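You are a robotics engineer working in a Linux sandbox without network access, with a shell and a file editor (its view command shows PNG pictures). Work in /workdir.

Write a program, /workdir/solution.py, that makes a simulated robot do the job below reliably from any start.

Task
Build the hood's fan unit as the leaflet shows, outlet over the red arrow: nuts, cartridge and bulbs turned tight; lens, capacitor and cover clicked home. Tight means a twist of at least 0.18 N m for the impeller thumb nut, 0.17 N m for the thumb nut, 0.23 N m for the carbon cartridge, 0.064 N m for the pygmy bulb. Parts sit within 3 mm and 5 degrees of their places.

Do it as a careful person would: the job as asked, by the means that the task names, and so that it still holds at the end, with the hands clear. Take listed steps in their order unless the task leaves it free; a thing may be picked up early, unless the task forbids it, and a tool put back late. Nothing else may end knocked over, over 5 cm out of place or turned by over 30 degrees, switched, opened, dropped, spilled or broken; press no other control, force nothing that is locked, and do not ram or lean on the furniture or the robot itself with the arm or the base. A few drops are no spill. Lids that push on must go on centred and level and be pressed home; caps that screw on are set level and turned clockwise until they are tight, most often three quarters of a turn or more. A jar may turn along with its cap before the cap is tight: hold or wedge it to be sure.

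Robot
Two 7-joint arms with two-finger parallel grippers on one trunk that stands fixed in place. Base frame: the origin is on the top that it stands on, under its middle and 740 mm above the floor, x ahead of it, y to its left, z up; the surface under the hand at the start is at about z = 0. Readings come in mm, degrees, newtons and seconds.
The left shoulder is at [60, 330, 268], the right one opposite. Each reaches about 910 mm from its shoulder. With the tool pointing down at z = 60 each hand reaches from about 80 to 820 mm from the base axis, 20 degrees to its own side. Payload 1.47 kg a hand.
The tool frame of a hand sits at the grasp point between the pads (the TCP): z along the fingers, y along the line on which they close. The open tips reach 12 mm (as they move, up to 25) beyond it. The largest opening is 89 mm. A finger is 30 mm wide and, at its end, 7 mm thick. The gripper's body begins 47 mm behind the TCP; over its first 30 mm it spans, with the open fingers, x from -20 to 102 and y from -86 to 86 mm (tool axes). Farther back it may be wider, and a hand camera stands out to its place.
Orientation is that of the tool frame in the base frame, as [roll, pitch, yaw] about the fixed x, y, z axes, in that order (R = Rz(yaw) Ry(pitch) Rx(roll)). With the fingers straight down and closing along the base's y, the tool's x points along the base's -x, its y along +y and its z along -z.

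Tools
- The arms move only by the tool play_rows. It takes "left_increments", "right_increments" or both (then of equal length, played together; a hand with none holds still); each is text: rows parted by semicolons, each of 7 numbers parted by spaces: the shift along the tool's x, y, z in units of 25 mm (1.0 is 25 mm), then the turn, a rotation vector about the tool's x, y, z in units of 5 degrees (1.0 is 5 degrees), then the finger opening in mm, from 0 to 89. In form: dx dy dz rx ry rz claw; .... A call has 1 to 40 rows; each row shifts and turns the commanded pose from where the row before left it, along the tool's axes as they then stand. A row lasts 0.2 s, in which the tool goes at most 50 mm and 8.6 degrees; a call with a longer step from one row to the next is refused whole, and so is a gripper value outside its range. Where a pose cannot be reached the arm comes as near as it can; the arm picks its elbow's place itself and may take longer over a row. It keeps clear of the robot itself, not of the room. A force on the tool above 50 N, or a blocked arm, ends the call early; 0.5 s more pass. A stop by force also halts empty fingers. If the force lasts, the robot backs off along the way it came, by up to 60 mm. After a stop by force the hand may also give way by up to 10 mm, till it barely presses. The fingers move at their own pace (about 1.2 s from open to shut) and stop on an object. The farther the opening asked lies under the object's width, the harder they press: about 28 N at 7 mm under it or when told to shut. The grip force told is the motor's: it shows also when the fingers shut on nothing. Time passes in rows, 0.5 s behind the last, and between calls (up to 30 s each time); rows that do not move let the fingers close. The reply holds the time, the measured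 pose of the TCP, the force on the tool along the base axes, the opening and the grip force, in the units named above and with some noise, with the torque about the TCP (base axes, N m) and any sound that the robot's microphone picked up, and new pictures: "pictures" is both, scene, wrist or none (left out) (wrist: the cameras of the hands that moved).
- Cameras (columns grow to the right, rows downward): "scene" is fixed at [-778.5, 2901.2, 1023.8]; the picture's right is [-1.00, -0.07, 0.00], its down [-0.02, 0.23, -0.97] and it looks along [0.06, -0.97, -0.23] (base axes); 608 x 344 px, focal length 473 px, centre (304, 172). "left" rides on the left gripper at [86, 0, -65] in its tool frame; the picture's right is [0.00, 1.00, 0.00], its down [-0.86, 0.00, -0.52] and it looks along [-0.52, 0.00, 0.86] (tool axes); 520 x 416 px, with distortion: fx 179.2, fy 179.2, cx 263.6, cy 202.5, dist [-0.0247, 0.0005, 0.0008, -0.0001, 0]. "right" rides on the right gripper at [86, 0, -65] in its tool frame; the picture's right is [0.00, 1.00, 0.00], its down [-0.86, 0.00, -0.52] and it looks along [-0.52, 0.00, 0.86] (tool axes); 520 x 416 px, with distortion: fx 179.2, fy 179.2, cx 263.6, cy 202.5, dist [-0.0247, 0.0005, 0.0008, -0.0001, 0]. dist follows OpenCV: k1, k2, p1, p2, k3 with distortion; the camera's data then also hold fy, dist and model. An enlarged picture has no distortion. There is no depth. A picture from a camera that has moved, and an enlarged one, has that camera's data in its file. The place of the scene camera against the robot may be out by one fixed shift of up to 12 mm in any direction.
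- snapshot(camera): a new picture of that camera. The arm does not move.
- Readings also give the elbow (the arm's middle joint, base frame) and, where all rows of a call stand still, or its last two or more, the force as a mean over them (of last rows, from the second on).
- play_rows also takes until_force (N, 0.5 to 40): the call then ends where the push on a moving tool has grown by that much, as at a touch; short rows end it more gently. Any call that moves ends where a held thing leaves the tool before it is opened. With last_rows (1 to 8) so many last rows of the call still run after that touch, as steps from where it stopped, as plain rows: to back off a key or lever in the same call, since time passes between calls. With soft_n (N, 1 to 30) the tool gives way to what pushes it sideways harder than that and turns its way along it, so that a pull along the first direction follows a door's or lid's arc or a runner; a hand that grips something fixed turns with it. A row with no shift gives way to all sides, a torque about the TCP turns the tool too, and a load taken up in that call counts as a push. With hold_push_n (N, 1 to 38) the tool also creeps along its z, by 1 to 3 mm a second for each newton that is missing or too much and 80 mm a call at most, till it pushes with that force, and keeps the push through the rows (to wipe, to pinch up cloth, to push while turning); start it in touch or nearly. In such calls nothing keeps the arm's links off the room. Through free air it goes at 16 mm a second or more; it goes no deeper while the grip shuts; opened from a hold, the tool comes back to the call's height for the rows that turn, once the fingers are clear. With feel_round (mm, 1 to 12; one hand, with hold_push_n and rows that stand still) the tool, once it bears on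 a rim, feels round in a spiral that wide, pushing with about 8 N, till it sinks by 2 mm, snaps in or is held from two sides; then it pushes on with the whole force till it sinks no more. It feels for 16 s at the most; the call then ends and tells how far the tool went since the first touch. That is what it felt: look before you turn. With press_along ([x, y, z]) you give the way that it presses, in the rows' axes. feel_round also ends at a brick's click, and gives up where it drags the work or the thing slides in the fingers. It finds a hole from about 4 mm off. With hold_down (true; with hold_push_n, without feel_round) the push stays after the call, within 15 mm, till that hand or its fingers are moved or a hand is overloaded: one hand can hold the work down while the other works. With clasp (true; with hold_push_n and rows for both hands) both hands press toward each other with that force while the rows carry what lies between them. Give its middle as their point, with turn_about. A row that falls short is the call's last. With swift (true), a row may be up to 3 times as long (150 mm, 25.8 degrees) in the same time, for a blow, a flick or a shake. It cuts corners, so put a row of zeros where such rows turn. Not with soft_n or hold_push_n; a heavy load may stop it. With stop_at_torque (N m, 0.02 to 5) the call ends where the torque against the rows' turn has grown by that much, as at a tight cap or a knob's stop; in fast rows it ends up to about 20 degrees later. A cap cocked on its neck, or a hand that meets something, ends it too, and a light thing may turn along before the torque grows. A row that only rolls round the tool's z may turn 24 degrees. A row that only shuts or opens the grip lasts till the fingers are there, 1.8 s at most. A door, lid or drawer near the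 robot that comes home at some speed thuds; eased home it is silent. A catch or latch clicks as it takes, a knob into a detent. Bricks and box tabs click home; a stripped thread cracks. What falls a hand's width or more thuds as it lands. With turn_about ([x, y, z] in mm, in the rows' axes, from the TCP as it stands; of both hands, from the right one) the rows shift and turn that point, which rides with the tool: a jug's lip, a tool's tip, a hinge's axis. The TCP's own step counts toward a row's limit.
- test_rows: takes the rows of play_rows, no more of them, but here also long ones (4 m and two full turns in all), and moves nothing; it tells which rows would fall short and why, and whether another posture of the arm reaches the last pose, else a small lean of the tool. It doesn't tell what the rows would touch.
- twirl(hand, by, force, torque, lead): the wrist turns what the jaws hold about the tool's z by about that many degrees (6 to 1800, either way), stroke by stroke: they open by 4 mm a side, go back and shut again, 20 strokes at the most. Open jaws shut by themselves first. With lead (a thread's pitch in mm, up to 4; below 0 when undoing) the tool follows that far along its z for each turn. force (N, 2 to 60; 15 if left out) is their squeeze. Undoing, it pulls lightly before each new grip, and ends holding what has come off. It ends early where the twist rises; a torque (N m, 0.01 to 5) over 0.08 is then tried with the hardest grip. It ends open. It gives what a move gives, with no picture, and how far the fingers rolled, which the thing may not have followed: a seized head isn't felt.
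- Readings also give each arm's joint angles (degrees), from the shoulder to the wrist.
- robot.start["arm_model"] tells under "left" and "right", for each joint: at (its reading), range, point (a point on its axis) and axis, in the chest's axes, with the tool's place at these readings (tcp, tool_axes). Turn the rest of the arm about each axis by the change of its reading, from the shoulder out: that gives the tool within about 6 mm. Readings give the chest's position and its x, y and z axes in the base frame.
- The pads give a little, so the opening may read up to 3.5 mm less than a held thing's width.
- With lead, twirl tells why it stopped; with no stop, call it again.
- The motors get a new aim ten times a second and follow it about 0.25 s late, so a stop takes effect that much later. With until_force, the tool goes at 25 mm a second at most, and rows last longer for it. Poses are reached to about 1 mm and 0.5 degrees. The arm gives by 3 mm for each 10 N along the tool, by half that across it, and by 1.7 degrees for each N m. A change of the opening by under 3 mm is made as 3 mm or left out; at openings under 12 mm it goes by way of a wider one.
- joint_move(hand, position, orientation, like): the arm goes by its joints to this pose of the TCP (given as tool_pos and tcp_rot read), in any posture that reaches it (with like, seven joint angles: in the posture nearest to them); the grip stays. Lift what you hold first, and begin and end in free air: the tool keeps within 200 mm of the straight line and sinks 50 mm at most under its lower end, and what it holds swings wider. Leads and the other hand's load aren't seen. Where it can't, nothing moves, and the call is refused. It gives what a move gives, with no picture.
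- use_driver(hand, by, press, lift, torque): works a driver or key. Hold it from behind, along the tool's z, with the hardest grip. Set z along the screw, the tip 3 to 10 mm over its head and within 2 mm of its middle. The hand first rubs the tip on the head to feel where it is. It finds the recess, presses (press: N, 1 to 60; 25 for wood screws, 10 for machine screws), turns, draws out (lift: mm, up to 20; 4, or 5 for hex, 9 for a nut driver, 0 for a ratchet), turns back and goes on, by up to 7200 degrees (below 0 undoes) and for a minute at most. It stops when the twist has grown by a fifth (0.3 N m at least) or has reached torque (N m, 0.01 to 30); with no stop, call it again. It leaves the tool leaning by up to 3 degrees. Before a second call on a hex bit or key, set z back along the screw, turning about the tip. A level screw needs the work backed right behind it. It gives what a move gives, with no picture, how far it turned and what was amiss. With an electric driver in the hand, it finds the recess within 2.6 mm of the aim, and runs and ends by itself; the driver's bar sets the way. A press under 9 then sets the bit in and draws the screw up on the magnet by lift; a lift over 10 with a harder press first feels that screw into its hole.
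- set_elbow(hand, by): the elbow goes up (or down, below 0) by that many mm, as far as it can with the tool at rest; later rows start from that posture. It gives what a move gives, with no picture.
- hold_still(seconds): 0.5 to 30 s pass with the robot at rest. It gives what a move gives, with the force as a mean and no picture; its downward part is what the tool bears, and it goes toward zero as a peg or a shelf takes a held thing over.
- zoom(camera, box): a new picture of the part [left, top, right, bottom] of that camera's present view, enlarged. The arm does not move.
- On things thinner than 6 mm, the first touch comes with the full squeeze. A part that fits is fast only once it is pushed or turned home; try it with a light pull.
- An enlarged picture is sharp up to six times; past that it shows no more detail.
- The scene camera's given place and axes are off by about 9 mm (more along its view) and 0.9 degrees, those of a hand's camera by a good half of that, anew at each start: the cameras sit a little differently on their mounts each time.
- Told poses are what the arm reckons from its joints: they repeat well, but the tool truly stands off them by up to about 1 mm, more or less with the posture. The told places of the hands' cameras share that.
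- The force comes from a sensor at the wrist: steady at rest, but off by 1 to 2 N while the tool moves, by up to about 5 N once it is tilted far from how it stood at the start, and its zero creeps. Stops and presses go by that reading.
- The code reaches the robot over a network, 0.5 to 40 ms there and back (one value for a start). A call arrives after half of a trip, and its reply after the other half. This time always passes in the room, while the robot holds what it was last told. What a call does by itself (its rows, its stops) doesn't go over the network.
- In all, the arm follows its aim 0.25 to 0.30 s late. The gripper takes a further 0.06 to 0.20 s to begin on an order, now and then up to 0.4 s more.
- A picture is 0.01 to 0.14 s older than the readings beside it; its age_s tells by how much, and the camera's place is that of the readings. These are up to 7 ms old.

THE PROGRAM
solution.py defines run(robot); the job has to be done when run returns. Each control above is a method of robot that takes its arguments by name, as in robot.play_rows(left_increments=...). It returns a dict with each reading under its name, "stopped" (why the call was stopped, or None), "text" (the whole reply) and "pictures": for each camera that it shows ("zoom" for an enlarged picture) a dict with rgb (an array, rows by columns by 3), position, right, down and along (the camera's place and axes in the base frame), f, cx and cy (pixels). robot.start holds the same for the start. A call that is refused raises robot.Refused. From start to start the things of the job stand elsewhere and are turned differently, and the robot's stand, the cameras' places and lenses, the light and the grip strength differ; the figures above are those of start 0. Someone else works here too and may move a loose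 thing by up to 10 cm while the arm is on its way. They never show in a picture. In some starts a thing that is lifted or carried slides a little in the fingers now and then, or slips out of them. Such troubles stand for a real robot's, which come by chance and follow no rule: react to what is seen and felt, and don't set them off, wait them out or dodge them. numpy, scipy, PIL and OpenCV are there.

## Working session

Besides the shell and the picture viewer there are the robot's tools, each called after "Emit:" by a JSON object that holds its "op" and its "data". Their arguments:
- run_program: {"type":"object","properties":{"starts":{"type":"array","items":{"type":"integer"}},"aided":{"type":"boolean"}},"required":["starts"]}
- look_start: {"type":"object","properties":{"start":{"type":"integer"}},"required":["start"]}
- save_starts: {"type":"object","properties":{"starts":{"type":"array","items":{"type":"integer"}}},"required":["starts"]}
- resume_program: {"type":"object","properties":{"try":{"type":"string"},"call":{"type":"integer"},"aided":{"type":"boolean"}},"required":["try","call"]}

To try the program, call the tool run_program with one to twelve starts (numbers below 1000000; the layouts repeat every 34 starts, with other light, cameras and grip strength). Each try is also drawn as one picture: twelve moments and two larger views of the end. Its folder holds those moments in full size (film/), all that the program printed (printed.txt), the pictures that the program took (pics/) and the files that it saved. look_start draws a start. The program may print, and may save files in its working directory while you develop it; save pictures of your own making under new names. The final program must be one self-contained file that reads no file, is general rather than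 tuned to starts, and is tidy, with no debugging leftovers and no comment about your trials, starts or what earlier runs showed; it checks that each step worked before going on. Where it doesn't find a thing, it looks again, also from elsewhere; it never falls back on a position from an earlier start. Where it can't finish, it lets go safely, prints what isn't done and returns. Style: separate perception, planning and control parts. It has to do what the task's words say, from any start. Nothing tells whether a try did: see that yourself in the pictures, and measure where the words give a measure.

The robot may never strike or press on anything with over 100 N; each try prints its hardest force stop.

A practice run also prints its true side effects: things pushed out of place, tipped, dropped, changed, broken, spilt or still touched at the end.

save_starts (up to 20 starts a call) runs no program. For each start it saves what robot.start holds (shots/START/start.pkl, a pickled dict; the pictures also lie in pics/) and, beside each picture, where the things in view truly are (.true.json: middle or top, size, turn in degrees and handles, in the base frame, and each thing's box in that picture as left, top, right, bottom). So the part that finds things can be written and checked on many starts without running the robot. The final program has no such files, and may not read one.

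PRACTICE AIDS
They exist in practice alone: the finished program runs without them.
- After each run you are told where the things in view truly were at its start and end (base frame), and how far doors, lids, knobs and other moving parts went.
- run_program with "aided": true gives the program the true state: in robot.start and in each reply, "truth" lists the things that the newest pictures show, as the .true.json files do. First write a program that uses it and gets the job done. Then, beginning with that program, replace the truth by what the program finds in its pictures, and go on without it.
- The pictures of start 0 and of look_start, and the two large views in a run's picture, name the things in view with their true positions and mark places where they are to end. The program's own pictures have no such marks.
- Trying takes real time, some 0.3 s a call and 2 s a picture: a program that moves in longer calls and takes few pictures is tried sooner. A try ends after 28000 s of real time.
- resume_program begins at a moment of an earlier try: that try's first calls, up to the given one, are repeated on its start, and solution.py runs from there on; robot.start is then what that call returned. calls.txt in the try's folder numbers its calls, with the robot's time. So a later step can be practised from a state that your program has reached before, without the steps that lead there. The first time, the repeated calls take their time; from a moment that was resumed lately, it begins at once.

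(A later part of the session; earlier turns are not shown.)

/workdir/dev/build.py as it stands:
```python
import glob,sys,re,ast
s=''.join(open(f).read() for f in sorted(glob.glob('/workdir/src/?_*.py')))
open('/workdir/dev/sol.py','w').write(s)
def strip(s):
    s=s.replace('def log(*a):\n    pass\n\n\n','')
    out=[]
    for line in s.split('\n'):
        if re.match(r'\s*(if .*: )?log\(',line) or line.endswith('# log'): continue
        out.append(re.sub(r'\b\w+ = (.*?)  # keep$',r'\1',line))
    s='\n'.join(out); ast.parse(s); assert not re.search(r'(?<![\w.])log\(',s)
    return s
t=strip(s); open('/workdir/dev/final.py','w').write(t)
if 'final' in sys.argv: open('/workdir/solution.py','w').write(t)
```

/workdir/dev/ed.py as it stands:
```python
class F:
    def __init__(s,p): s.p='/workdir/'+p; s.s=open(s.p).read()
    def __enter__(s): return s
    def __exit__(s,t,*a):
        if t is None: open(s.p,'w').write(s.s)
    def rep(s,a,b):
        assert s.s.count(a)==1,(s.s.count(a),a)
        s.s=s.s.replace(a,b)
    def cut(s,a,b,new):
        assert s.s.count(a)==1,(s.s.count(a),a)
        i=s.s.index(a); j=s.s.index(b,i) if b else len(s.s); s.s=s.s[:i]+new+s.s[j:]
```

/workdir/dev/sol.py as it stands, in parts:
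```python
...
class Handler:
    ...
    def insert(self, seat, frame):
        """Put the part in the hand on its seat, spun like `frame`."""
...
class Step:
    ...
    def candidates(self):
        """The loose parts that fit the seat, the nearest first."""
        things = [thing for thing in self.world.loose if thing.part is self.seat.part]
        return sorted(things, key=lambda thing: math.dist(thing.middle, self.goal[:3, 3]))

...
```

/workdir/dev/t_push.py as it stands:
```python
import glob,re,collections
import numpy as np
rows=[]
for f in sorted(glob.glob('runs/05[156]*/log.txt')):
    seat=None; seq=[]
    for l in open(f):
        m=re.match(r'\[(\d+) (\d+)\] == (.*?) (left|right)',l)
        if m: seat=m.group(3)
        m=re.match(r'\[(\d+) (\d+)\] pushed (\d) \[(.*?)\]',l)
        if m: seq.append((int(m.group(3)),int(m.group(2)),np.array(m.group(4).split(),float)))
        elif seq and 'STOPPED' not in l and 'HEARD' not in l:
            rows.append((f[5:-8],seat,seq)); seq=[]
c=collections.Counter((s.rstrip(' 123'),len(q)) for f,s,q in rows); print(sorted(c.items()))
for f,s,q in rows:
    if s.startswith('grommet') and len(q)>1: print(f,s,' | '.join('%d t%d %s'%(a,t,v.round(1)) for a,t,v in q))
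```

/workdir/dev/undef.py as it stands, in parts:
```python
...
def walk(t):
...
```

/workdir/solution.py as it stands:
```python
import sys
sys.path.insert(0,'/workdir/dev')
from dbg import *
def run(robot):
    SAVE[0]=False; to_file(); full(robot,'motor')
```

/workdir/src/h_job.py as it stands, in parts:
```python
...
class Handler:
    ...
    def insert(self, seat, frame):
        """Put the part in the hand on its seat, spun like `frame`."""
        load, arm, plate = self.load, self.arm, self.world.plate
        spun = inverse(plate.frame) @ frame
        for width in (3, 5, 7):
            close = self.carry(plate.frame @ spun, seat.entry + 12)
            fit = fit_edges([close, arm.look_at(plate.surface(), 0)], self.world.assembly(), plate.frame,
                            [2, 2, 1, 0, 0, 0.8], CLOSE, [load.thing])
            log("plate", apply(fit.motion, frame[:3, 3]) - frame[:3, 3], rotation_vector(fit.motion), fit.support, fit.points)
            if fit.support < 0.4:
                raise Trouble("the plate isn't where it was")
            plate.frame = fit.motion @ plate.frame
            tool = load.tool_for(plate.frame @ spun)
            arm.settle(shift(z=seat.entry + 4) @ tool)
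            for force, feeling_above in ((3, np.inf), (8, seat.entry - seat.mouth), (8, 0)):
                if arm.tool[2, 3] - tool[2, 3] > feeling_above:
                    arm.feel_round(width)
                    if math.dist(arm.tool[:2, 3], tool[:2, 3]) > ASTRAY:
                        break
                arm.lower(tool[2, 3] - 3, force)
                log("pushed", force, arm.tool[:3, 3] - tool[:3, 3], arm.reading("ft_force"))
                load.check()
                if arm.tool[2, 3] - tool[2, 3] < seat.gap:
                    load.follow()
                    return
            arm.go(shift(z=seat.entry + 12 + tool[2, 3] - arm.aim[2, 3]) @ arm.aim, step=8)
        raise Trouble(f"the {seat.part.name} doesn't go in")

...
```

Emit:
{"op": "run_program", "data": {"starts": [369,377,343,352,344,365,361,367,358,355], "aided": true}}

```text
start 369: the program ran to its end; ended at 269 s after 191 calls; force stops 0; side effects: none; picture: runs/059_start369/film.png
truly, at the start (base frame, mm): fan plate middle [254.0, -219.0, 60.0], turned -93.0 degrees; rubber grommet middle [459.0, 240.0, 5.0], turned -54.0 degrees; rubber grommet middle [230.0, 111.0, 5.0], turned -90.0 degrees; rubber grommet middle [241.0, 8.0, 5.0], turned 22.0 degrees; fan motor middle [325.0, -1.0, 30.0], turned -96.0 degrees; impeller middle [253.0, 235.0, 18.0], turned 35.0 degrees; fan housing middle [474.0, 75.0, 45.0], turned -90.0 degrees; fan guard middle [206.0, -495.0, 11.0], turned -3.0 degrees; impeller thumb nut middle [596.0, 38.0, 14.0], turned 34.0 degrees; thumb nut middle [500.0, -463.0, 9.0], turned 22.0 degrees; thumb nut middle [302.0, -635.0, 9.0], turned -64.0 degrees; carbon cartridge middle [582.0, -593.0, 20.0], turned -122.0 degrees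; pygmy bulb middle [459.0, -72.0, 13.0], turned -32.0 degrees; pygmy bulb middle [449.0, -256.0, 13.0], turned 88.0 degrees; lamp lens middle [107.0, -656.0, 25.0], turned -92.0 degrees; capacitor middle [512.0, -362.0, 12.0], turned -55.0 degrees
truly, at the end (base frame, mm): fan plate middle [254.0, -219.0, 60.0], turned -93.0 degrees; rubber grommet middle [266.0, -205.0, 17.0], turned 143.0 degrees; rubber grommet middle [269.0, -144.0, 17.0], turned -118.0 degrees; rubber grommet middle [321.0, -178.0, 17.0], turned -124.0 degrees; fan motor middle [325.0, -1.0, 30.0], turned -96.0 degrees; impeller middle [253.0, 235.0, 18.0], turned 35.0 degrees; fan housing middle [474.0, 75.0, 45.0], turned -90.0 degrees; fan guard middle [206.0, -495.0, 11.0], turned -3.0 degrees; impeller thumb nut middle [596.0, 38.0, 14.0], turned 34.0 degrees; thumb nut middle [500.0, -463.0, 9.0], turned 22.0 degrees; thumb nut middle [302.0, -635.0, 9.0], turned -64.0 degrees; carbon cartridge middle [582.0, -593.0, 20.0], turned -122.0 degrees; pygmy bulb middle [459.0, -72.0, 13.0], turned -32.0 degrees; pygmy bulb middle [449.0, -256.0, 13.0], turned 88.0 degrees; lamp lens middle [107.0, -656.0, 25.0], turned -92.0 degrees; capacitor middle [512.0, -362.0, 12.0], turned -55.0 degrees

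start 377: the program ran to its end; ended at 248 s after 187 calls; force stops 1, the hardest at 50 N; side effects: none; picture: runs/059_start377/film.png
truly, at the start (base frame, mm): fan plate middle [344.0, 290.0, 60.0], turned -90.0 degrees; rubber grommet middle [360.0, 802.0, 5.0], turned -62.0 degrees; rubber grommet middle [296.0, 499.0, 5.0], turned -144.0 degrees; rubber grommet middle [287.0, 768.0, 5.0], turned -133.0 degrees; fan motor middle [39.0, 461.0, 30.0], turned 103.0 degrees; impeller middle [115.0, 688.0, 18.0], turned -175.0 degrees; fan housing middle [542.0, 702.0, 45.0], turned -6.0 degrees; fan guard middle [252.0, -22.0, 11.0], turned -155.0 degrees; impeller thumb nut middle [370.0, 483.0, 14.0], turned 132.0 degrees; thumb nut middle [181.0, -199.0, 9.0], turned -79.0 degrees; thumb nut middle [412.0, -94.0, 9.0], turned -117.0 degrees; carbon cartridge middle [461.0, 58.0, 20.0], turned -87.0 degrees; pygmy bulb middle [309.0, 596.0, 13.0], turned 115.0 degrees; pygmy bulb middle [519.0, 412.0, 33.0], turned -82.0 degrees; lamp lens middle [591.0, -84.0, 25.0], turned 85.0 degrees; capacitor middle [503.0, 180.0, 12.0], turned 15.0 degrees
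truly, at the end (base frame, mm): fan plate middle [343.0, 290.0, 60.0], turned -90.0 degrees; rubber grommet middle [353.0, 304.0, 17.0], turned 171.0 degrees; rubber grommet middle [406.0, 335.0, 17.0], turned 170.0 degrees; rubber grommet middle [352.0, 367.0, 17.0], turned 31.0 degrees; fan motor middle [39.0, 461.0, 30.0], turned 103.0 degrees; impeller middle [115.0, 688.0, 18.0], turned -175.0 degrees; fan housing middle [542.0, 702.0, 45.0], turned -6.0 degrees; fan guard middle [252.0, -22.0, 11.0], turned -155.0 degrees; impeller thumb nut middle [370.0, 483.0, 14.0], turned 132.0 degrees; thumb nut middle [412.0, -94.0, 9.0], turned -117.0 degrees; carbon cartridge middle [461.0, 58.0, 20.0], turned -87.0 degrees; pygmy bulb middle [309.0, 596.0, 13.0], turned 115.0 degrees; pygmy bulb middle [519.0, 412.0, 33.0], turned -82.0 degrees; lamp lens middle [591.0, -84.0, 25.0], turned 85.0 degrees; capacitor middle [503.0, 180.0, 12.0], turned 15.0 degrees; terminal cover middle [521.0, 270.0, 11.0], turned -88.0 degrees
147 grommet 3: the grommet isn't where it was

start 343: the program ran to its end; ended at 255 s after 191 calls; force stops 0; side effects: none; picture: runs/059_start343/film.png
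truly, at the start (base frame, mm): fan plate middle [344.0, 290.0, 60.0], turned -90.0 degrees; rubber grommet middle [360.0, 803.0, 5.0], turned -62.0 degrees; rubber grommet middle [296.0, 499.0, 5.0], turned -144.0 degrees; rubber grommet middle [287.0, 768.0, 5.0], turned -133.0 degrees; fan motor middle [39.0, 461.0, 30.0], turned 103.0 degrees; impeller middle [115.0, 688.0, 18.0], turned -175.0 degrees; fan housing middle [542.0, 702.0, 45.0], turned -6.0 degrees; fan guard middle [252.0, -22.0, 11.0], turned -155.0 degrees; impeller thumb nut middle [370.0, 484.0, 14.0], turned 132.0 degrees; thumb nut middle [181.0, -199.0, 9.0], turned -79.0 degrees; thumb nut middle [412.0, -94.0, 9.0], turned -117.0 degrees; carbon cartridge middle [461.0, 59.0, 20.0], turned -87.0 degrees; pygmy bulb middle [309.0, 596.0, 13.0], turned 115.0 degrees; pygmy bulb middle [519.0, 412.0, 33.0], turned -82.0 degrees; lamp lens middle [591.0, -84.0, 25.0], turned 85.0 degrees; capacitor middle [503.0, 181.0, 12.0], turned 15.0 degrees
truly, at the end (base frame, mm): fan plate middle [344.0, 290.0, 60.0], turned -90.0 degrees; rubber grommet middle [354.0, 366.0, 17.0], turned -3.0 degrees; rubber grommet middle [408.0, 335.0, 17.0], turned -116.0 degrees; rubber grommet middle [354.0, 304.0, 17.0], turned -32.0 degrees; fan motor middle [39.0, 461.0, 30.0], turned 103.0 degrees; impeller middle [115.0, 688.0, 18.0], turned -175.0 degrees; fan housing middle [542.0, 702.0, 45.0], turned -6.0 degrees; fan guard middle [252.0, -22.0, 11.0], turned -155.0 degrees; impeller thumb nut middle [370.0, 484.0, 14.0], turned 132.0 degrees; thumb nut middle [412.0, -94.0, 9.0], turned -117.0 degrees; carbon cartridge middle [461.0, 59.0, 20.0], turned -87.0 degrees; pygmy bulb middle [309.0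, 596.0, 13.0], turned 115.0 degrees; lamp lens middle [591.0, -84.0, 25.0], turned 85.0 degrees; capacitor middle [503.0, 181.0, 12.0], turned 15.0 degrees; terminal cover middle [521.0, 270.0, 11.0], turned -88.0 degrees; bulb holder middle [515.0, 440.0, 10.0], turned -82.0 degrees
126 grommet 2: the grommet isn't where it was

start 352: the program ran to its end; ended at 249 s after 180 calls; force stops 0; side effects: none; picture: runs/059_start352/film.png
truly, at the start (base frame, mm): fan plate middle [252.0, -198.0, 60.0], turned -91.0 degrees; rubber grommet middle [243.0, 38.0, 5.0], turned -95.0 degrees; fan motor middle [160.0, 33.0, 30.0], turned -69.0 degrees; impeller middle [4.0, 176.0, 18.0], turned 134.0 degrees; fan housing middle [379.0, 238.0, 45.0], turned 173.0 degrees; fan guard middle [109.0, -528.0, 11.0], turned 22.0 degrees; impeller thumb nut middle [164.0, 270.0, 14.0], turned 149.0 degrees; thumb nut middle [540.0, -639.0, 9.0], turned -33.0 degrees; thumb nut middle [304.0, -481.0, 9.0], turned -79.0 degrees; carbon cartridge middle [493.0, -526.0, 20.0], turned 80.0 degrees; pygmy bulb middle [423.0, 73.0, 13.0], turned 80.0 degrees; pygmy bulb middle [437.0, -136.0, 33.0], turned -86.0 degrees; lamp lens middle [325.0, -645.0, 25.0], turned 157.0 degrees; capacitor middle [439.0, -231.0, 12.0], turned -75.0 degrees; terminal cover middle [362.0, 82.0, 11.0], turned -175.0 degrees; bulb holder middle [435.0, -108.0, 10.0], turned -86.0 degrees
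truly, at the end (base frame, mm): fan plate middle [252.0, -198.0, 60.0], turned -91.0 degrees; rubber grommet middle [264.0, -123.0, 17.0], turned -164.0 degrees; rubber grommet middle [262.0, -184.0, 17.0], turned 5.0 degrees; rubber grommet middle [317.0, -155.0, 17.0], turned 13.0 degrees; fan motor middle [160.0, 33.0, 30.0], turned -69.0 degrees; impeller middle [4.0, 176.0, 18.0], turned 134.0 degrees; fan housing middle [379.0, 238.0, 45.0], turned 173.0 degrees; fan guard middle [109.0, -528.0, 11.0], turned 22.0 degrees; impeller thumb nut middle [164.0, 270.0, 14.0], turned 149.0 degrees; thumb nut middle [540.0, -639.0, 9.0], turned -33.0 degrees; thumb nut middle [304.0, -481.0, 9.0], turned -79.0 degrees; carbon cartridge middle [493.0, -526.0, 20.0], turned 80.0 degrees; pygmy bulb middle [423.0, 73.0, 13.0], turned 80.0 degrees; pygmy bulb middle [437.0, -136.0, 33.0], turned -86.0 degrees; lamp lens middle [325.0, -645.0, 25.0], turned 157.0 degrees; capacitor middle [439.0, -231.0, 12.0], turned -75.0 degrees

start 344: the program ran to its end; ended at 238 s after 181 calls; force stops 0; side effects: none; picture: runs/059_start344/film.png
truly, at the start (base frame, mm): fan plate middle [350.0, -123.0, 60.0], turned -91.0 degrees; rubber grommet middle [211.0, 298.0, 5.0], turned 63.0 degrees; rubber grommet middle [406.0, 66.0, 5.0], turned -173.0 degrees; rubber grommet middle [391.0, 115.0, 5.0], turned 105.0 degrees; fan motor middle [57.0, 215.0, 30.0], turned 88.0 degrees; impeller middle [171.0, 131.0, 18.0], turned 86.0 degrees; fan housing middle [548.0, 312.0, 45.0], turned 131.0 degrees; fan guard middle [248.0, -417.0, 11.0], turned -113.0 degrees; impeller thumb nut middle [225.0, 246.0, 14.0], turned 142.0 degrees; thumb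 nut middle [97.0, -91.0, 9.0], turned 52.0 degrees; thumb nut middle [302.0, -602.0, 9.0], turned 46.0 degrees; carbon cartridge middle [484.0, -355.0, 20.0], turned -90.0 degrees; pygmy bulb middle [528.0, 48.0, 33.0], turned -88.0 degrees; pygmy bulb middle [530.0, -8.0, 33.0], turned -88.0 degrees; lamp lens middle [518.0, -520.0, 25.0], turned -141.0 degrees; capacitor middle [517.0, -238.0, 12.0], turned -100.0 degrees
truly, at the end (base frame, mm): fan plate middle [350.0, -123.0, 60.0], turned -91.0 degrees; rubber grommet middle [361.0, -110.0, 17.0], turned 2.0 degrees; rubber grommet middle [415.0, -79.0, 17.0], turned -5.0 degrees; rubber grommet middle [361.0, -47.0, 17.0], turned -27.0 degrees; fan motor middle [57.0, 215.0, 30.0], turned 88.0 degrees; impeller middle [171.0, 131.0, 18.0], turned 86.0 degrees; fan housing middle [548.0, 312.0, 45.0], turned 131.0 degrees; fan guard middle [248.0, -417.0, 11.0], turned -113.0 degrees; impeller thumb nut middle [225.0, 246.0, 14.0], turned 142.0 degrees; thumb nut middle [97.0, -91.0, 9.0], turned 52.0 degrees; thumb nut middle [302.0, -602.0, 9.0], turned 46.0 degrees; carbon cartridge middle [484.0, -355.0, 20.0], turned -90.0 degrees; pygmy bulb middle [528.0, 48.0, 33.0], turned -88.0 degrees; pygmy bulb middle [530.0, -8.0, 33.0], turned -88.0 degrees; lamp lens middle [518.0, -520.0, 25.0], turned -141.0 degrees; capacitor middle [517.0, -238.0, 12.0], turned -100.0 degrees

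start 365: the program ran to its end; ended at 235 s after 178 calls; force stops 0; side effects: none; picture: runs/059_start365/film.png
truly, at the start (base frame, mm): fan plate middle [331.0, -15.0, 60.0], turned -88.0 degrees; rubber grommet middle [113.0, -5.0, 5.0], turned 97.0 degrees; rubber grommet middle [344.0, 507.0, 5.0], turned -166.0 degrees; rubber grommet middle [171.0, 312.0, 5.0], turned -18.0 degrees; fan motor middle [277.0, 228.0, 30.0], turned 8.0 degrees; impeller middle [299.0, 364.0, 18.0], turned -90.0 degrees; fan housing middle [573.0, 388.0, 45.0], turned 125.0 degrees; fan guard middle [239.0, -347.0, 11.0], turned -1.0 degrees; impeller thumb nut middle [117.0, 139.0, 14.0], turned 140.0 degrees; thumb nut middle [232.0, -513.0, 9.0], turned -166.0 degrees; thumb nut middle [362.0, -483.0, 9.0], turned 139.0 degrees; carbon cartridge middle [473.0, -251.0, 20.0], turned -86.0 degrees; pygmy bulb middle [446.0, 181.0, 13.0], turned 17.0 degrees; pygmy bulb middle [564.0, 172.0, 13.0], turned -179.0 degrees; lamp lens middle [574.0, -392.0, 25.0], turned 120.0 degrees; capacitor middle [516.0, -117.0, 12.0], turned -80.0 degrees
truly, at the end (base frame, mm): fan plate middle [331.0, -15.0, 60.0], turned -88.0 degrees; rubber grommet middle [394.0, 32.0, 17.0], turned -49.0 degrees; rubber grommet middle [341.0, -1.0, 17.0], turned -176.0 degrees; rubber grommet middle [339.0, 61.0, 17.0], turned -28.0 degrees; fan motor middle [277.0, 228.0, 30.0], turned 8.0 degrees; impeller middle [299.0, 364.0, 18.0], turned -90.0 degrees; fan housing middle [573.0, 388.0, 45.0], turned 125.0 degrees; fan guard middle [239.0, -347.0, 11.0], turned -1.0 degrees; impeller thumb nut middle [117.0, 139.0, 14.0], turned 140.0 degrees; thumb nut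 middle [232.0, -513.0, 9.0], turned -166.0 degrees; thumb nut middle [362.0, -483.0, 9.0], turned 139.0 degrees; carbon cartridge middle [473.0, -251.0, 20.0], turned -86.0 degrees; pygmy bulb middle [446.0, 181.0, 13.0], turned 17.0 degrees; pygmy bulb middle [564.0, 172.0, 13.0], turned -179.0 degrees; lamp lens middle [574.0, -392.0, 25.0], turned 120.0 degrees; capacitor middle [516.0, -117.0, 12.0], turned -80.0 degrees

start 361: the program ran to its end; ended at 270 s after 190 calls; force stops 0; side effects: none; picture: runs/059_start361/film.png
truly, at the start (base frame, mm): fan plate middle [294.0, 340.0, 60.0], turned -90.0 degrees; rubber grommet middle [84.0, 634.0, 5.0], turned -169.0 degrees; rubber grommet middle [115.0, 208.0, 5.0], turned 89.0 degrees; rubber grommet middle [168.0, 563.0, 5.0], turned -115.0 degrees; fan motor middle [268.0, 585.0, 30.0], turned 10.0 degrees; impeller middle [284.0, 710.0, 18.0], turned 77.0 degrees; fan housing middle [496.0, 706.0, 45.0], turned 154.0 degrees; fan guard middle [242.0, 64.0, 11.0], turned -91.0 degrees; thumb nut middle [99.0, 140.0, 9.0], turned -113.0 degrees; carbon cartridge middle [416.0, 77.0, 20.0], turned -88.0 degrees; pygmy bulb middle [463.0, 543.0, 33.0], turned -88.0 degrees; pygmy bulb middle [476.0, 210.0, 13.0], turned 24.0 degrees; lamp lens middle [503.0, -94.0, 25.0], turned 9.0 degrees; capacitor middle [388.0, 529.0, 12.0], turned -114.0 degrees; terminal cover middle [483.0, 314.0, 11.0], turned -82.0 degrees; bulb holder middle [464.0, 515.0, 10.0], turned -88.0 degrees
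truly, at the end (base frame, mm): fan plate middle [294.0, 340.0, 60.0], turned -90.0 degrees; rubber grommet middle [304.0, 354.0, 17.0], turned -168.0 degrees; rubber grommet middle [304.0, 416.0, 17.0], turned 6.0 degrees; rubber grommet middle [358.0, 385.0, 17.0], turned -97.0 degrees; fan motor middle [268.0, 585.0, 30.0], turned 10.0 degrees; impeller middle [284.0, 710.0, 18.0], turned 77.0 degrees; fan housing middle [496.0, 706.0, 45.0], turned 154.0 degrees; fan guard middle [242.0, 64.0, 11.0], turned -91.0 degrees; impeller thumb nut middle [18.0, 636.0, 14.0], turned 72.0 degrees; thumb nut middle [99.0, 140.0, 9.0], turned -113.0 degrees; carbon cartridge middle [416.0, 77.0, 20.0], turned -88.0 degrees; pygmy bulb middle [463.0, 543.0, 33.0], turned -88.0 degrees; pygmy bulb middle [476.0, 210.0, 13.0], turned 24.0 degrees; lamp lens middle [503.0, -94.0, 25.0], turned 9.0 degrees; capacitor middle [388.0, 529.0, 12.0], turned -114.0 degrees; terminal cover middle [483.0, 314.0, 11.0], turned -82.0 degrees

start 367: the program ran to its end; ended at 228 s after 186 calls; force stops 0; side effects: none; picture: runs/059_start367/film.png
truly, at the start (base frame, mm): fan plate middle [337.0, 396.0, 60.0], turned -87.0 degrees; rubber grommet middle [130.0, 607.0, 5.0], turned -46.0 degrees; rubber grommet middle [316.0, 911.0, 5.0], turned -73.0 degrees; rubber grommet middle [116.0, 550.0, 5.0], turned 104.0 degrees; fan motor middle [282.0, 621.0, 30.0], turned -63.0 degrees; impeller middle [161.0, 763.0, 18.0], turned -82.0 degrees; fan housing middle [453.0, 736.0, 45.0], turned -93.0 degrees; fan guard middle [213.0, 73.0, 11.0], turned -168.0 degrees; impeller thumb nut middle [307.0, 753.0, 14.0], turned -83.0 degrees; thumb nut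 middle [164.0, 220.0, 9.0], turned 159.0 degrees; thumb nut middle [138.0, -91.0, 9.0], turned 23.0 degrees; carbon cartridge middle [438.0, 100.0, 20.0], turned 127.0 degrees; pygmy bulb middle [516.0, 522.0, 33.0], turned -81.0 degrees; pygmy bulb middle [596.0, 643.0, 13.0], turned 14.0 degrees; lamp lens middle [443.0, -49.0, 25.0], turned 97.0 degrees; capacitor middle [521.0, 277.0, 12.0], turned 68.0 degrees
truly, at the end (base frame, mm): fan plate middle [337.0, 396.0, 60.0], turned -87.0 degrees; rubber grommet middle [343.0, 472.0, 17.0], turned -38.0 degrees; rubber grommet middle [346.0, 409.0, 17.0], turned -171.0 degrees; rubber grommet middle [399.0, 444.0, 17.0], turned -173.0 degrees; fan motor middle [282.0, 621.0, 30.0], turned -63.0 degrees; impeller middle [161.0, 763.0, 18.0], turned -82.0 degrees; fan housing middle [453.0, 736.0, 45.0], turned -93.0 degrees; fan guard middle [213.0, 73.0, 11.0], turned -168.0 degrees; impeller thumb nut middle [307.0, 753.0, 14.0], turned -83.0 degrees; thumb nut middle [164.0, 220.0, 9.0], turned 159.0 degrees; thumb nut middle [138.0, -91.0, 9.0], turned 23.0 degrees; carbon cartridge middle [438.0, 100.0, 20.0], turned 127.0 degrees; pygmy bulb middle [516.0, 522.0, 33.0], turned -81.0 degrees; pygmy bulb middle [596.0, 643.0, 13.0], turned 14.0 degrees; lamp lens middle [443.0, -49.0, 25.0], turned 97.0 degrees; capacitor middle [521.0, 277.0, 12.0], turned 68.0 degrees
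146 grommet 3: the grommet isn't where it was

start 358: the program ran to its end; ended at 236 s after 176 calls; force stops 0; side effects: none; picture: runs/059_start358/film.png
truly, at the start (base frame, mm): fan plate middle [236.0, 31.0, 60.0], turned 179.0 degrees; rubber grommet middle [183.0, 246.0, 5.0], turned 120.0 degrees; rubber grommet middle [404.0, 465.0, 5.0], turned 0.0 degrees; rubber grommet middle [299.0, -134.0, 5.0], turned -47.0 degrees; fan motor middle [323.0, 215.0, 30.0], turned -90.0 degrees; impeller middle [295.0, 396.0, 18.0], turned -157.0 degrees; fan housing middle [474.0, 275.0, 45.0], turned -90.0 degrees; fan guard middle [288.0, -282.0, 11.0], turned -92.0 degrees; impeller thumb nut middle [492.0, 409.0, 14.0], turned 117.0 degrees; thumb nut middle [445.0, -364.0, 9.0], turned -102.0 degrees; thumb nut middle [68.0, -203.0, 9.0], turned 41.0 degrees; carbon cartridge middle [559.0, -345.0, 20.0], turned -35.0 degrees; pygmy bulb middle [507.0, -105.0, 13.0], turned -80.0 degrees; pygmy bulb middle [427.0, -254.0, 13.0], turned -152.0 degrees; capacitor middle [537.0, -466.0, 12.0], turned 167.0 degrees; terminal cover middle [454.0, -21.0, 11.0], turned -37.0 degrees
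truly, at the end (base frame, mm): fan plate middle [236.0, 31.0, 60.0], turned 179.0 degrees; rubber grommet middle [311.0, 19.0, 17.0], turned -152.0 degrees; rubber grommet middle [249.0, 21.0, 17.0], turned 106.0 degrees; rubber grommet middle [279.0, -34.0, 17.0], turned -116.0 degrees; fan motor middle [323.0, 215.0, 30.0], turned -90.0 degrees; impeller middle [295.0, 396.0, 18.0], turned -157.0 degrees; fan housing middle [474.0, 275.0, 45.0], turned -90.0 degrees; fan guard middle [288.0, -282.0, 11.0], turned -92.0 degrees; thumb nut middle [445.0, -364.0, 9.0], turned -102.0 degrees; thumb nut middle [68.0, -203.0, 9.0], turned 41.0 degrees; carbon cartridge middle [559.0, -345.0, 20.0], turned -35.0 degrees; pygmy bulb middle [507.0, -105.0, 13.0], turned -80.0 degrees; pygmy bulb middle [427.0, -254.0, 13.0], turned -152.0 degrees; lamp lens middle [109.0, -495.0, 25.0], turned -52.0 degrees; capacitor middle [537.0, -466.0, 12.0], turned 167.0 degrees; terminal cover middle [454.0, -21.0, 11.0], turned -37.0 degrees

start 355: the program ran to its end; ended at 474 s after 335 calls; force stops 0; side effects: none; picture: runs/059_start355/film.png
truly, at the start (base frame, mm): fan plate middle [344.0, -210.0, 60.0], turned -90.0 degrees; rubber grommet middle [219.0, -12.0, 5.0], turned -144.0 degrees; rubber grommet middle [210.0, 294.0, 5.0], turned 177.0 degrees; fan motor middle [326.0, 19.0, 30.0], turned -94.0 degrees; impeller middle [296.0, 158.0, 18.0], turned -88.0 degrees; fan housing middle [487.0, 177.0, 45.0], turned 11.0 degrees; fan guard middle [202.0, -510.0, 11.0], turned -17.0 degrees; impeller thumb nut middle [135.0, -60.0, 14.0], turned 101.0 degrees; thumb nut middle [240.0, -669.0, 9.0], turned 128.0 degrees; thumb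 nut middle [595.0, -527.0, 9.0], turned 176.0 degrees; carbon cartridge middle [440.0, -472.0, 20.0], turned 51.0 degrees; pygmy bulb middle [509.0, 8.0, 13.0], turned 166.0 degrees; pygmy bulb middle [515.0, -128.0, 33.0], turned -88.0 degrees; lamp lens middle [469.0, -595.0, 38.0], turned -90.0 degrees; capacitor middle [518.0, -349.0, 12.0], turned 52.0 degrees; terminal cover middle [512.0, -241.0, 11.0], turned 89.0 degrees
truly, at the end (base frame, mm): fan plate middle [344.0, -210.0, 60.0], turned -90.0 degrees; rubber grommet middle [408.0, -165.0, 17.0], turned -143.0 degrees; rubber grommet middle [354.0, -134.0, 17.0], turned -94.0 degrees; rubber grommet middle [354.0, -196.0, 17.0], turned -66.0 degrees; fan motor middle [326.0, 19.0, 30.0], turned -94.0 degrees; impeller middle [296.0, 158.0, 18.0], turned -88.0 degrees; fan housing middle [487.0, 177.0, 45.0], turned 11.0 degrees; fan guard middle [202.0, -510.0, 11.0], turned -17.0 degrees; thumb nut middle [595.0, -527.0, 9.0], turned 176.0 degrees; carbon cartridge middle [440.0, -472.0, 20.0], turned 51.0 degrees; pygmy bulb middle [509.0, 8.0, 13.0], turned 166.0 degrees; pygmy bulb middle [515.0, -128.0, 33.0], turned -88.0 degrees; lamp lens middle [469.0, -595.0, 38.0], turned -90.0 degrees; capacitor middle [518.0, -349.0, 12.0], turned 52.0 degrees; terminal cover middle [512.0, -241.0, 11.0], turned 89.0 degrees; bulb holder middle [514.0, -100.0, 10.0], turned -88.0 degrees
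104 grommet 1: the grommet isn't where it was
210 grommet 3: the right arm did not get through: stopped in row 5 (right hand): the held thing left the tool; the commanded pose is n
269 grommet 3: the grommet slipped out
```

```bash
cd /workdir; sed -i "s#runs/05\[156\]\*#runs/059*#" dev/t_push.py; python dev/t_push.py | cut -c1-200; grep -B4 -A3 "passed its limit" runs/059_start377/log.txt | cut -c1-150
```

```text
[(('grommet', 1), 1), (('grommet', 2), 15), (('grommet', 3), 15)]
059_start343 grommet 1 3 t140 [-0.2 -0.2 18.4] | 8 t142 [ 0. -0. 18.] | 8 t147 [-1.   0.8 -1.2]
059_start343 grommet 2 3 t196 [ 0.8  0.5 19.2] | 8 t205 [ 0.  -1.  -0.5]
059_start343 grommet 3 3 t236 [-0.2 -0.2 18.1] | 8 t237 [-0.  -0.2 17.9] | 8 t252 [-2.4  2.  -2.8]
059_start344 grommet 2 3 t186 [ 0.3  0.2 19.3] | 8 t191 [ 0.1  0.8 -0.3]
059_start344 grommet 3 3 t231 [-0.1 -0.  19.3] | 8 t236 [ 0.5  0.2 -0.1]
059_start352 grommet 1 3 t146 [ 0.4 -0.  17. ] | 8 t147 [ 0.4 -0.1 17. ] | 8 t156 [ 3.8  1.1 -3.3]
059_start352 grommet 2 3 t187 [ 0.2  0.2 17.2] | 8 t188 [ 0.5 -0.3 16.4] | 8 t196 [-2.3  3.9  7.5]
059_start352 grommet 3 3 t238 [-0.3  0.2 17.5] | 8 t239 [-0.3  0.2 17.5] | 8 t246 [-2.1  2.1 -2.4]
059_start355 grommet 1 3 t182 [ 0.  -0.3 18.2] | 8 t183 [-0.1 -0.2 18. ] | 8 t194 [-2.   0.7  8.1]
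059_start355 grommet 2 3 t241 [ 0.2 -0.1 18.5] | 8 t242 [ 0.4  0.1 18.2] | 8 t248 [-0.1 -0.8 10. ]
059_start355 grommet 3 3 t463 [-0.2  0.8 18.5] | 8 t464 [-0.1  0.9 18.4] | 8 t470 [ 0.5 -1.7 -1.9]
059_start358 grommet 1 3 t133 [ 0.1 -0.  18.3] | 8 t134 [ 0.2 -0.3 18.2] | 8 t147 [ 1.5  2.4 -2.7]
059_start358 grommet 2 3 t183 [-0.   0.1 18.9] | 8 t189 [-1.6 -0.3 -1. ]
059_start358 grommet 3 3 t228 [-0.1 -0.7 19.3] | 8 t233 [ 1.9  0.2 -1.2]
059_start361 grommet 1 3 t146 [ 0.7  0.3 18.8] | 8 t151 [ 0.1  0.7 -0.6]
059_start361 grommet 2 3 t196 [-0.4  0.8 19.2] | 8 t210 [1.5 2.  8.4]
059_start361 grommet 3 3 t261 [-0.1  0.4 19.2] | 8 t266 [-0.7  1.1 -1.4]
059_start365 grommet 1 3 t141 [ 0.3 -0.4 18.7] | 8 t142 [ 0.4 -0.4 18.6] | 8 t147 [ 2.   0.  -1.6]
059_start365 grommet 2 3 t186 [-0.4  0.1 19.2] | 8 t192 [-0.8  0.3 -0.1]
059_start365 grommet 3 3 t225 [-0.1 -0.5 19.4] | 8 t232 [ 0.7  1.8 -0.8]
059_start367 grommet 1 3 t135 [ 0.3  0.2 19.3] | 8 t141 [ 0.  -0.8 -0.8]
059_start367 grommet 2 3 t167 [ 0.2  0.5 18.6] | 8 t168 [ 0.4  0.5 18.4] | 8 t173 [ 0.2 -0.9 -1.5]
059_start367 grommet 3 3 t222 [ 0.8  0.5 18.6] | 8 t225 [0.6 0.1 0. ]
059_start369 grommet 1 3 t140 [-0.4 -0.4 18.2] | 8 t142 [-0.3 -0.5 18. ]
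059_start369 grommet 1 3 t157 [ 0.5 -0.2 18.5] | 8 t158 [ 0.4 -0.3 18.1] | 8 t171 [ 3.2  1.  -2.3]
059_start369 grommet 2 3 t210 [ 0.3  0.1 18.6] | 8 t211 [ 0.3  0.2 18.2] | 8 t216 [-0.8 -1.3 -1.3]
059_start369 grommet 3 3 t256 [-0.4 -0.2 18.6] | 8 t257 [-0.4 -0.4 18.4] | 8 t266 [ 1.3  2.3 -0.8]
059_start377 grommet 1 3 t138 [ 0.7  0.3 18.9] | 8 t143 [-2.1  0.7 -2.5]
059_start377 grommet 2 3 t171 [ 0.1  0.5 18.7] | 8 t172 [ 0.2  0.6 18.7] | 8 t179 [-0.6 -1.3 -1.3]
059_start377 grommet 3 3 t228 [-0.3  0.3 19.6] | 8 t244 [-1.5 -0.6 -1.2]
[106 131] carried 99 159 179 179 129 72
[108 134] in hand [-0.63 -0.14 -0.4 ] [0.14 0.32 0.  ] 0.674 46
[109 134] plate [0.55 0.63 0.82] [-0.    0.    0.01] 0.895 842
[112 138] pushed 3 [ 0.7   0.33 18.89] [-0.5 -0.1  0. ]
[113 142] STOPPED stopped in row 3 (left hand): the force on the tool passed its limit at 50 N (the readings are from after the stop); the commanded p
[114 143] pushed 8 [-2.1   0.73 -2.51] [-1.7 -0.5  3.4]
[118 147] on guide 0 [-1.22 -0.54  0.9 ] [0. 0. 0.] 0.912 68
[118 147] fitted grommet 1 True True [-1.22 -0.54  0.9 ]
```

```bash
cd /workdir; cp src_bak_056/b_parts.py src/b_parts.py; sed -i 's/(8, seat.entry - seat.mouth)/(8, seat.entry - 3.5)/' src/h_job.py; diff -r src src_bak_056; python dev/build.py final; python dev/undef.py | tail -6; awk 'length>120' solution.py | wc -l; wc solution.py; head -50 solution.py; grep -n "log(\|# keep\|open(\|pickle\|truth" solution.py
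```

```text
diff -r src/e_planning.py src_bak_056/e_planning.py
13d12
< WIDEST_SWING = 150.0     # degrees round an arm's base; a wider one would take the hand close by the arm itself
357,360c356,357
<         ways = [[outer, last], [inner, last]]
<         bearings = [heading(tool[:2, 3] - arm.shoulder[:2]) for tool in (arm.joint_points(joints)[1], end)]
<         ways.insert(0 if np.ptp(bearings) < WIDEST_SWING else 1, [last])
<         return [*sorted(ways, key=gap, reverse=True), *filter(gap, [[*unfolding, outer, last]])]
---
>         return [*sorted([[last], [outer, last], [inner, last]], key=gap, reverse=True),
>                 *filter(gap, [[*unfolding, outer, last]])]
diff -r src/h_job.py src_bak_056/h_job.py
120c120
<         pictures, self.world.plate = [], None
---
>         pictures = []
628,637d627
< def persist(action, tries=3):
<     """Do something, and start it anew after a trouble."""
<     for _ in range(tries - 1):
<         try:
<             return action()
<         except MISHAPS as trouble:
<             print(f"Trying again: {trouble}")
<     return action()
< 
< 
653,654c643,644
<                 persist(self.handler.make_safe)
<             persist(self.pilot.check_plate)
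---
>                 self.handler.make_safe()
>             self.pilot.check_plate()
662c652
<         for move in [self.handler.make_safe, *parking_moves]:
---
>         for move in [self.handler.make_safe] * 2 + parking_moves:
664c654
<                 persist(move)
---
>                 move()
670c660
<             persist(self.pilot.take_stock)
---
>             self.pilot.take_stock()
unused globals ['run']
unused methods []
unread attrs []
unread fields []
unknown attrs []
long lines []
0
  2590  15162 129906 solution.py
"""Builds the hood's fan unit, step by step as the leaflet shows.

Models      the solids of the hand and of each part, the ways to hold them, and their seats on the plate.
Perception  finds things in the hand cameras' pictures by colour, and measures them by fitting the models' edges.
Planning    chooses hand, grasp, regrasps and routes that keep clear of the room and of the robot.
Control     takes, sets in, turns and presses each part, checks the result, and recovers from what went wrong.

Lengths are in mm, angles in degrees, forces in N and twists in N m; poses are 4 x 4 matrices in the base frame.
"""

import itertools
import math
from collections import Counter
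from dataclasses import dataclass, field, replace
from functools import cached_property, lru_cache, partial

import cv2
import numpy as np
from scipy import ndimage
from scipy.spatial import ConvexHull, cKDTree
from scipy.spatial.transform import Rotation

# =============================================================================
# Geometry: poses and solids
# =============================================================================

X, Y, Z = np.eye(3)


def unit(v):
    v = np.asarray(v, float)
    return v / np.maximum(np.linalg.norm(v, axis=-1, keepdims=True), 1e-12)


def wrap(angle, period=360.0):
    return (angle + period / 2) % period - period / 2


def pose(position=(0, 0, 0), rotation=None):
    result = np.eye(4)
    result[:3, 3] = position
    if rotation is not None:
        result[:3, :3] = rotation
    return result


def shift(x=0.0, y=0.0, z=0.0):
    return pose((x, y, z))


648:        r, g, b = cv2.split(np.log(cv2.GaussianBlur(self.rgb.astype(np.float32), (0, 0), 1.2) + 6))
```

```bash
cd /workdir; cat dev/build.py; grep -n "#" solution.py | grep -v "# ====" | cut -c1-170; python - <<'EOF'
import ast
src=open('solution.py').read(); t=ast.parse(src)
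for fn in ast.walk(t):
    if isinstance(fn,ast.FunctionDef):
        st={n.id for n in ast.walk(fn) if isinstance(n,ast.Name) and isinstance(n.ctx,ast.Store)}|{a.arg for a in fn.args.args}
        ld={n.id for n in ast.walk(fn) if isinstance(n,ast.Name) and isinstance(n.ctx,ast.Load)}
        u=st-ld-{'_','self'}
        if u: print('UNUSED',fn.name,u)
EOF
grep -n -i "trial\|start \|run \|debug\|todo\|earlier\|seen in" solution.py | cut -c1-150
```

```text
import glob,sys,re,ast
s=''.join(open(f).read() for f in sorted(glob.glob('/workdir/src/?_*.py')))
open('/workdir/dev/sol.py','w').write(s)
def strip(s):
    s=s.replace('def log(*a):\n    pass\n\n\n','')
    out=[]
    for line in s.split('\n'):
        if re.match(r'\s*(if .*: )?log\(',line) or line.endswith('# log'): continue
        out.append(re.sub(r'\b\w+ = (.*?)  # keep$',r'\1',line))
    s='\n'.join(out); ast.parse(s); assert not re.search(r'(?<![\w.])log\(',s)
    return s
t=strip(s); open('/workdir/dev/final.py','w').write(t)
if 'final' in sys.argv: open('/workdir/solution.py','w').write(t)
24:# Geometry: poses and solids
295:# Models: the hand, the parts, and where the leaflet puts them
332:    frame: np.ndarray   # the tool in the part's frame
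333:    width: float        # of the part between the pads
334:    opening: float      # of the fingers on the way there
398:    colours: dict = field(default_factory=dict)                # its main colour, and the solids that show others
399:    symmetry: list = field(default_factory=lambda: spins(1))   # poses that leave the part as it is
401:    rests: list = field(default_factory=lambda: [pose()])      # how it can stand or lie on the table
402:    last_resorts: list = field(default_factory=list)           # grasps for where there is no room for the others
403:    turnovers: list = field(default_factory=list)              # grasps for where it has fallen the wrong way up
404:    turned_to: float = 90.0                                    # the tilt at which it is let go from those
405:    tilts: tuple = (25, 50, 90)                                # at which it may lie after a fall
406:    squeeze: float = 9.0                                       # how far under its width the fingers aim
407:    ends_alike: bool = False                                   # whether its outline leaves open which end is up
523:NESTS = [shift(x, 0, 4) for x in (-28, 28)]   # where bulbs stand in their holder
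556:BURNER = Part("burner crown", Shape([Round(30, 0, 14)]), {"yellow": None}, ROUND)   # not to be taken for the cover
561:    twist: float   # N m that make it tight
563:    pace: float    # degrees a row while it runs free
564:    snug: float    # N m at which it no longer does
565:    step: float    # degrees at a time from there on
573:    frame: np.ndarray      # in the plate's frame
574:    entry: float           # how far above it the part first meets its guide
575:    gap: float = 2.6       # how far above it the part may be let go, to sink or be turned or pressed home
577:    push: float = 0.0      # the force that presses it home
600:# What stands on the table at the start. Each group is sought in what those before it leave unexplained.
607:# Perception: fitting the models' edges to pictures
610:# Red against green and green against blue, from the wood's.
618:    mount: np.ndarray = field(default_factory=pose)                                # how it sits off its told place
619:    wood: np.ndarray = field(default_factory=lambda: np.array([0.18, 0.29]))       # the table's hue in its pictures
730:    motion: np.ndarray   # takes the things from where they were thought to be to where they are seen
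731:    support: float       # share of the expected edge points that were found
732:    points: int          # number of expected edge points
739:FAINTNESS = 0.74   # share of a clear thing's edges that show at best
792:# Perception: finding things on the table
996:    merit: float   # how well its edges, its colour and its footing bear that out
1040:# Perception: what stands where
1043:CONVINCING = 0.27        # merit of a sighting
1044:LIKELY, CERTAIN = 0.47, 0.62   # merits of a trial in close pictures
1045:WORK_AREA = 625.0        # how far from the plate parts are sought
1046:NEIGHBOURHOOD = 200.0    # how far from its last place a part is sought first
1047:OVERHANG = 45.0          # how far a fallen part may jut out over the table's edge
1048:CLUTTER_HEIGHT = 42.0    # taken for whatever isn't known
1049:FLOORS = (0.0, PLATE_TOP, 20.0, 63.8, 102.0, 106.1, 128.9)   # the table, the plate, and the tops of what is built on it
1056:        self.mounted = {}   # for each seat, the part's pose in the plate's frame
1225:# Planning: postures of an arm
1331:# Planning: grasps, regrasps and routes
1336:SAFE_HEIGHT = 290.0      # of the TCP, over everything
1337:SURVEY_HEIGHT = 450.0    # of the camera
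1338:SURVEYS = [(340, {"right": (-640, -400, -160), "left": (800, 560, 320, 80)}),   # the camera's x, and its y at each stop
1340:WIDEST_SWING = 150.0     # degrees round an arm's base; a wider one would take the hand close by the arm itself
1341:SLACK = 9.0              # by how much the fingers open to go round a screwed part
1406:    frame: np.ndarray   # the part, spun to where the grasp suits
1443:        self.setbacks = []   # hands and poses at which something went wrong
1444:        self.idle = {}       # the arm that waits while each hand works
1747:# Control: one arm, its gripper and its camera
1754:MISHAPS = Trouble, np.linalg.LinAlgError, ValueError   # the latter two from pictures that leave nothing to fit
1762:        self.clicked = False   # whether a catch has been heard
1789:        self.aim = self.tool        # the commanded pose
1790:        self.grip = FULL_OPENING    # the commanded opening
1848:            self.aim = self.tool   # an arm that was held aside has sprung back
1932:# Control: getting about and looking round
1935:PASSING_HEIGHT = 105.0   # of an empty hand, over the table
1936:CARRYING_HEIGHT = 45.0   # of a part, so that it hasn't far to fall
2114:# Control: the job
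2117:LOOK_HEIGHT = 85.0    # over a grasp
2118:ASTRAY = 6.0          # how far beside its guide a part has missed it
2119:SEATED = 2.7          # how far above its seat a part may seem to be
2120:PATIENCE = 12         # troubles in one step
2128:    hold: Hold          # how and where it was taken
2129:    held: np.ndarray    # the part in the tool frame
2148:        self.target = None   # the pose at which the hand has its present task
2230:        for lift in (2, 2, 0):   # the arm gives under the drag, so it falls short at first
2310:        self.zeros = []   # the twist that the wrist reads with nothing to turn
2403:        self.thing = None        # the part that is being worked on
2404:        self.oriented = []       # things whose ends have been told apart
2405:        self.at_plate = False    # whether a hand has worked at the plate since that was last checked
2406:        self.entered = False     # whether the part is on its guide
2407:        self.tries = 0           # to make it fast, since it was put there
UNUSED edges {'eye'}
UNUSED edges {'eye'}
UNUSED edges {'eye'}
992:class Trial:
999:def trial(pictures, part, frame, others, leeway):
1004:    return Trial(thing, leeway, fit.support * fit.points / (fit.points + 20) * min(colour / 0.6, 1) - doubt)
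1007:def best_first(trials):
1008:    return sorted(trials, key=lambda entry: -entry.merit)
1044:LIKELY, CERTAIN = 0.47, 0.62   # merits of a trial in close pictures
1097:        """Search for the plate if it isn't seen in its place, and take over its pose if it has moved."""
1181:        """Where round a place a fallen part may lie, any way up and on anything: for each likely spot, its trials."""
1182:        others, trials, leads = self.things(), [], []
1189:                trials += [trial(pictures, part, frame, others, leeway) for frame in frames[:2] for leeway in (0, 5)]
1190:        trials = best_first(trials)
1191:        while trials and trials[0].merit > CONVINCING:
1192:            spot = trials[0].thing.middle
1193:            near = [math.dist(entry.thing.middle, spot) < 10 + part.shape.reach / 2 for entry in trials]
1194:            leads.append(list(itertools.compress(trials, near)))
1195:            trials = list(itertools.compress(trials, np.logical_not(near)))
1199:        """The best trial in closer pictures: of those in a lead and, if they leave doubt, of all ways to lie there."""
1201:            return best_first(trial(pictures, part, frame, others, leeway) for frame, leeway in starts)[0]
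1623:        runs = [[i for i, _ in run] for free, run in itertools.groupby(enumerate(clear), lambda pair: pair[1]) if free]
1624:        run = max(runs, key=len, default=[])
1782:        start = link.readings
2378:                start = self.roll
2388:                self.thing.frame = self.thing.frame @ turn(Z, start - self.roll)
2537:    """Do something, and start it anew after a trouble."""
```

```bash
cd /workdir; grep -n -i "trial" src/*.py dev/dbg.py | cut -d: -f1 | uniq -c; grep -n -w -i "tentative\|Fitting\|fitting\|fittings" src/*.py | cut -c1-140; sed -i 's/\bTrial\b/Candidate/g; s/\btrials\b/candidates/g; s/\btrial\b/candidate/g' src/c_perception.py; python dev/build.py final; awk 'length>120 {print FILENAME": "FNR": "$0}' src/*.py | grep -v "log(" ; grep -n -i "candidate" solution.py | cut -c1-160
```

```text
     17 src/c_perception.py
src/a_geometry.py:4:Perception  finds things in the hand cameras' pictures by colour, and measures them by fitting the models' edges.
src/c_perception.py:4:# Perception: fitting the models' edges to pictures
src/c_perception.py: 586:         """Where round a place a fallen part may lie, any way up and on anything: for each likely spot, its candidates."""
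src/c_perception.py: 594:                 candidates += [candidate(pictures, part, frame, others, leeway) for frame in frames[:2] for leeway in (0, 5)]
src/c_perception.py: 605:         """The best candidate in closer pictures: of those in a lead and, if they leave doubt, of all ways to lie there."""
992:class Candidate:
999:def candidate(pictures, part, frame, others, leeway):
1004:    return Candidate(thing, leeway, fit.support * fit.points / (fit.points + 20) * min(colour / 0.6, 1) - doubt)
1007:def best_first(candidates):
1008:    return sorted(candidates, key=lambda entry: -entry.merit)
1044:LIKELY, CERTAIN = 0.47, 0.62   # merits of a candidate in close pictures
1181:        """Where round a place a fallen part may lie, any way up and on anything: for each likely spot, its candidates."""
1182:        others, candidates, leads = self.things(), [], []
1189:                candidates += [candidate(pictures, part, frame, others, leeway) for frame in frames[:2] for leeway in (0, 5)]
1190:        candidates = best_first(candidates)
1191:        while candidates and candidates[0].merit > CONVINCING:
1192:            spot = candidates[0].thing.middle
1193:            near = [math.dist(entry.thing.middle, spot) < 10 + part.shape.reach / 2 for entry in candidates]
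1194:            leads.append(list(itertools.compress(candidates, near)))
1195:            candidates = list(itertools.compress(candidates, np.logical_not(near)))
1199:        """The best candidate in closer pictures: of those in a lead and, if they leave doubt, of all ways to lie there."""
1201:            return best_first(candidate(pictures, part, frame, others, leeway) for frame, leeway in starts)[0]
2425:    def candidates(self):
2432:        part, things = self.seat.part, self.candidates()
2512:        for self.thing in self.candidates()[:1]:
```

```bash
cd /workdir; python - <<'EOF'
import sys; sys.path.insert(0,'dev')
from ed import F
with F('src/c_perception.py') as f:
    f.rep('''"""Where round a place a fallen part may lie, any way up and on anything: for each likely spot, its candidates."""''',
          '''"""Where round a place a fallen part may lie, any way up and on anything: the candidates, spot by spot."""''')
    f.rep('''candidates += [candidate(pictures, part, frame, others, leeway) for frame in frames[:2] for leeway in (0, 5)]''',
          '''candidates += [candidate(pictures, part, frame, others, leeway)
                               for frame in frames[:2] for leeway in (0, 5)]''')
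    f.rep('''"""The best candidate in closer pictures: of those in a lead and, if they leave doubt, of all ways to lie there."""''',
          '''"""The best candidate in closer pictures: of a lead's and, if they leave doubt, of all ways to lie there."""''')
EOF
python dev/build.py final; awk 'length>120' solution.py | wc -l; python dev/undef.py | tail -6; sed -n 1178,1222p solution.py; python -c "import ast;ast.parse(open('solution.py').read())"; cp solution.py dev/final_060.py
```

```text
0
unused globals ['run']
unused methods []
unread attrs []
unread fields []
unknown attrs []
long lines []
            self.clutter = self.unexplained(chart)

    def leads(self, pictures, part, place, reach):
        """Where round a place a fallen part may lie, any way up and on anything: the candidates, spot by spot."""
        others, candidates, leads = self.things(), [], []
        for floor, overhang in (*((floor, 0.0) for floor in FLOORS), (0.0, OVERHANG)):
            chart = Chart(pictures, self.table + [[-overhang], [overhang]], place[:2] + [[-reach], [reach]], floor)
            chart.add(others)
            for rest in range(len(part.spills)):
                frames = [frame for _, frame in chart.guesses(part, rest, 6)]
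                frames = [frame for frame in frames if unsteadiness(Thing(part, frame), others) < 0.45]
                candidates += [candidate(pictures, part, frame, others, leeway)
                               for frame in frames[:2] for leeway in (0, 5)]
        candidates = best_first(candidates)
        while candidates and candidates[0].merit > CONVINCING:
            spot = candidates[0].thing.middle
            near = [math.dist(entry.thing.middle, spot) < 10 + part.shape.reach / 2 for entry in candidates]
            leads.append(list(itertools.compress(candidates, near)))
            candidates = list(itertools.compress(candidates, np.logical_not(near)))
        return leads

    def examine(self, pictures, lead):
        """The best candidate in closer pictures: of a lead's and, if they leave doubt, of all ways to lie there."""
        def best(*starts):
            return best_first(candidate(pictures, part, frame, others, leeway) for frame, leeway in starts)[0]

        part, others = lead[0].thing.part, self.things()
        found = best(*((entry.thing.frame, entry.leeway) for entry in lead[:16]))
        if found.merit < CERTAIN:
            frames = [turn(Z, yaw) @ spill for spill in part.spills for yaw in range(0, 360, 45)]
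            frames = [pose(found.thing.middle - apply(frame, part.shape.middle)) @ frame for frame in frames]
            found = best((found.thing.frame, found.leeway), *((frame, 5) for frame in frames))
        if part.symmetry is not ROUND and found.leeway:
            angles = np.arange(0, 360 / len(part.symmetry), 15)
            found = best(*((found.thing.frame @ turn(Z, angle), 3) for angle in angles))
        return found

    def unexplained(self, chart):
        """Points that stand for what is on the table but isn't known."""
        odd = ndimage.binary_opening(chart.count("any", 2) - chart.count("table", 2) > 0.7, np.ones((2, 2)))
        places = chart.places(2 * np.argwhere(odd[::2, ::2]))
        known = cKDTree(np.concatenate([thing.surface()[:, :2] for thing in self.things()]))
        on_table = (np.clip(places, *(self.table + [[25], [-25]])) == places).all(1)
        places = places[on_table & (known.query(places)[0] > 22)]
        return np.concatenate([np.c_[places, np.full(len(places), z)] for z in np.arange(CLUTTER_HEIGHT, 0, -14)])
```

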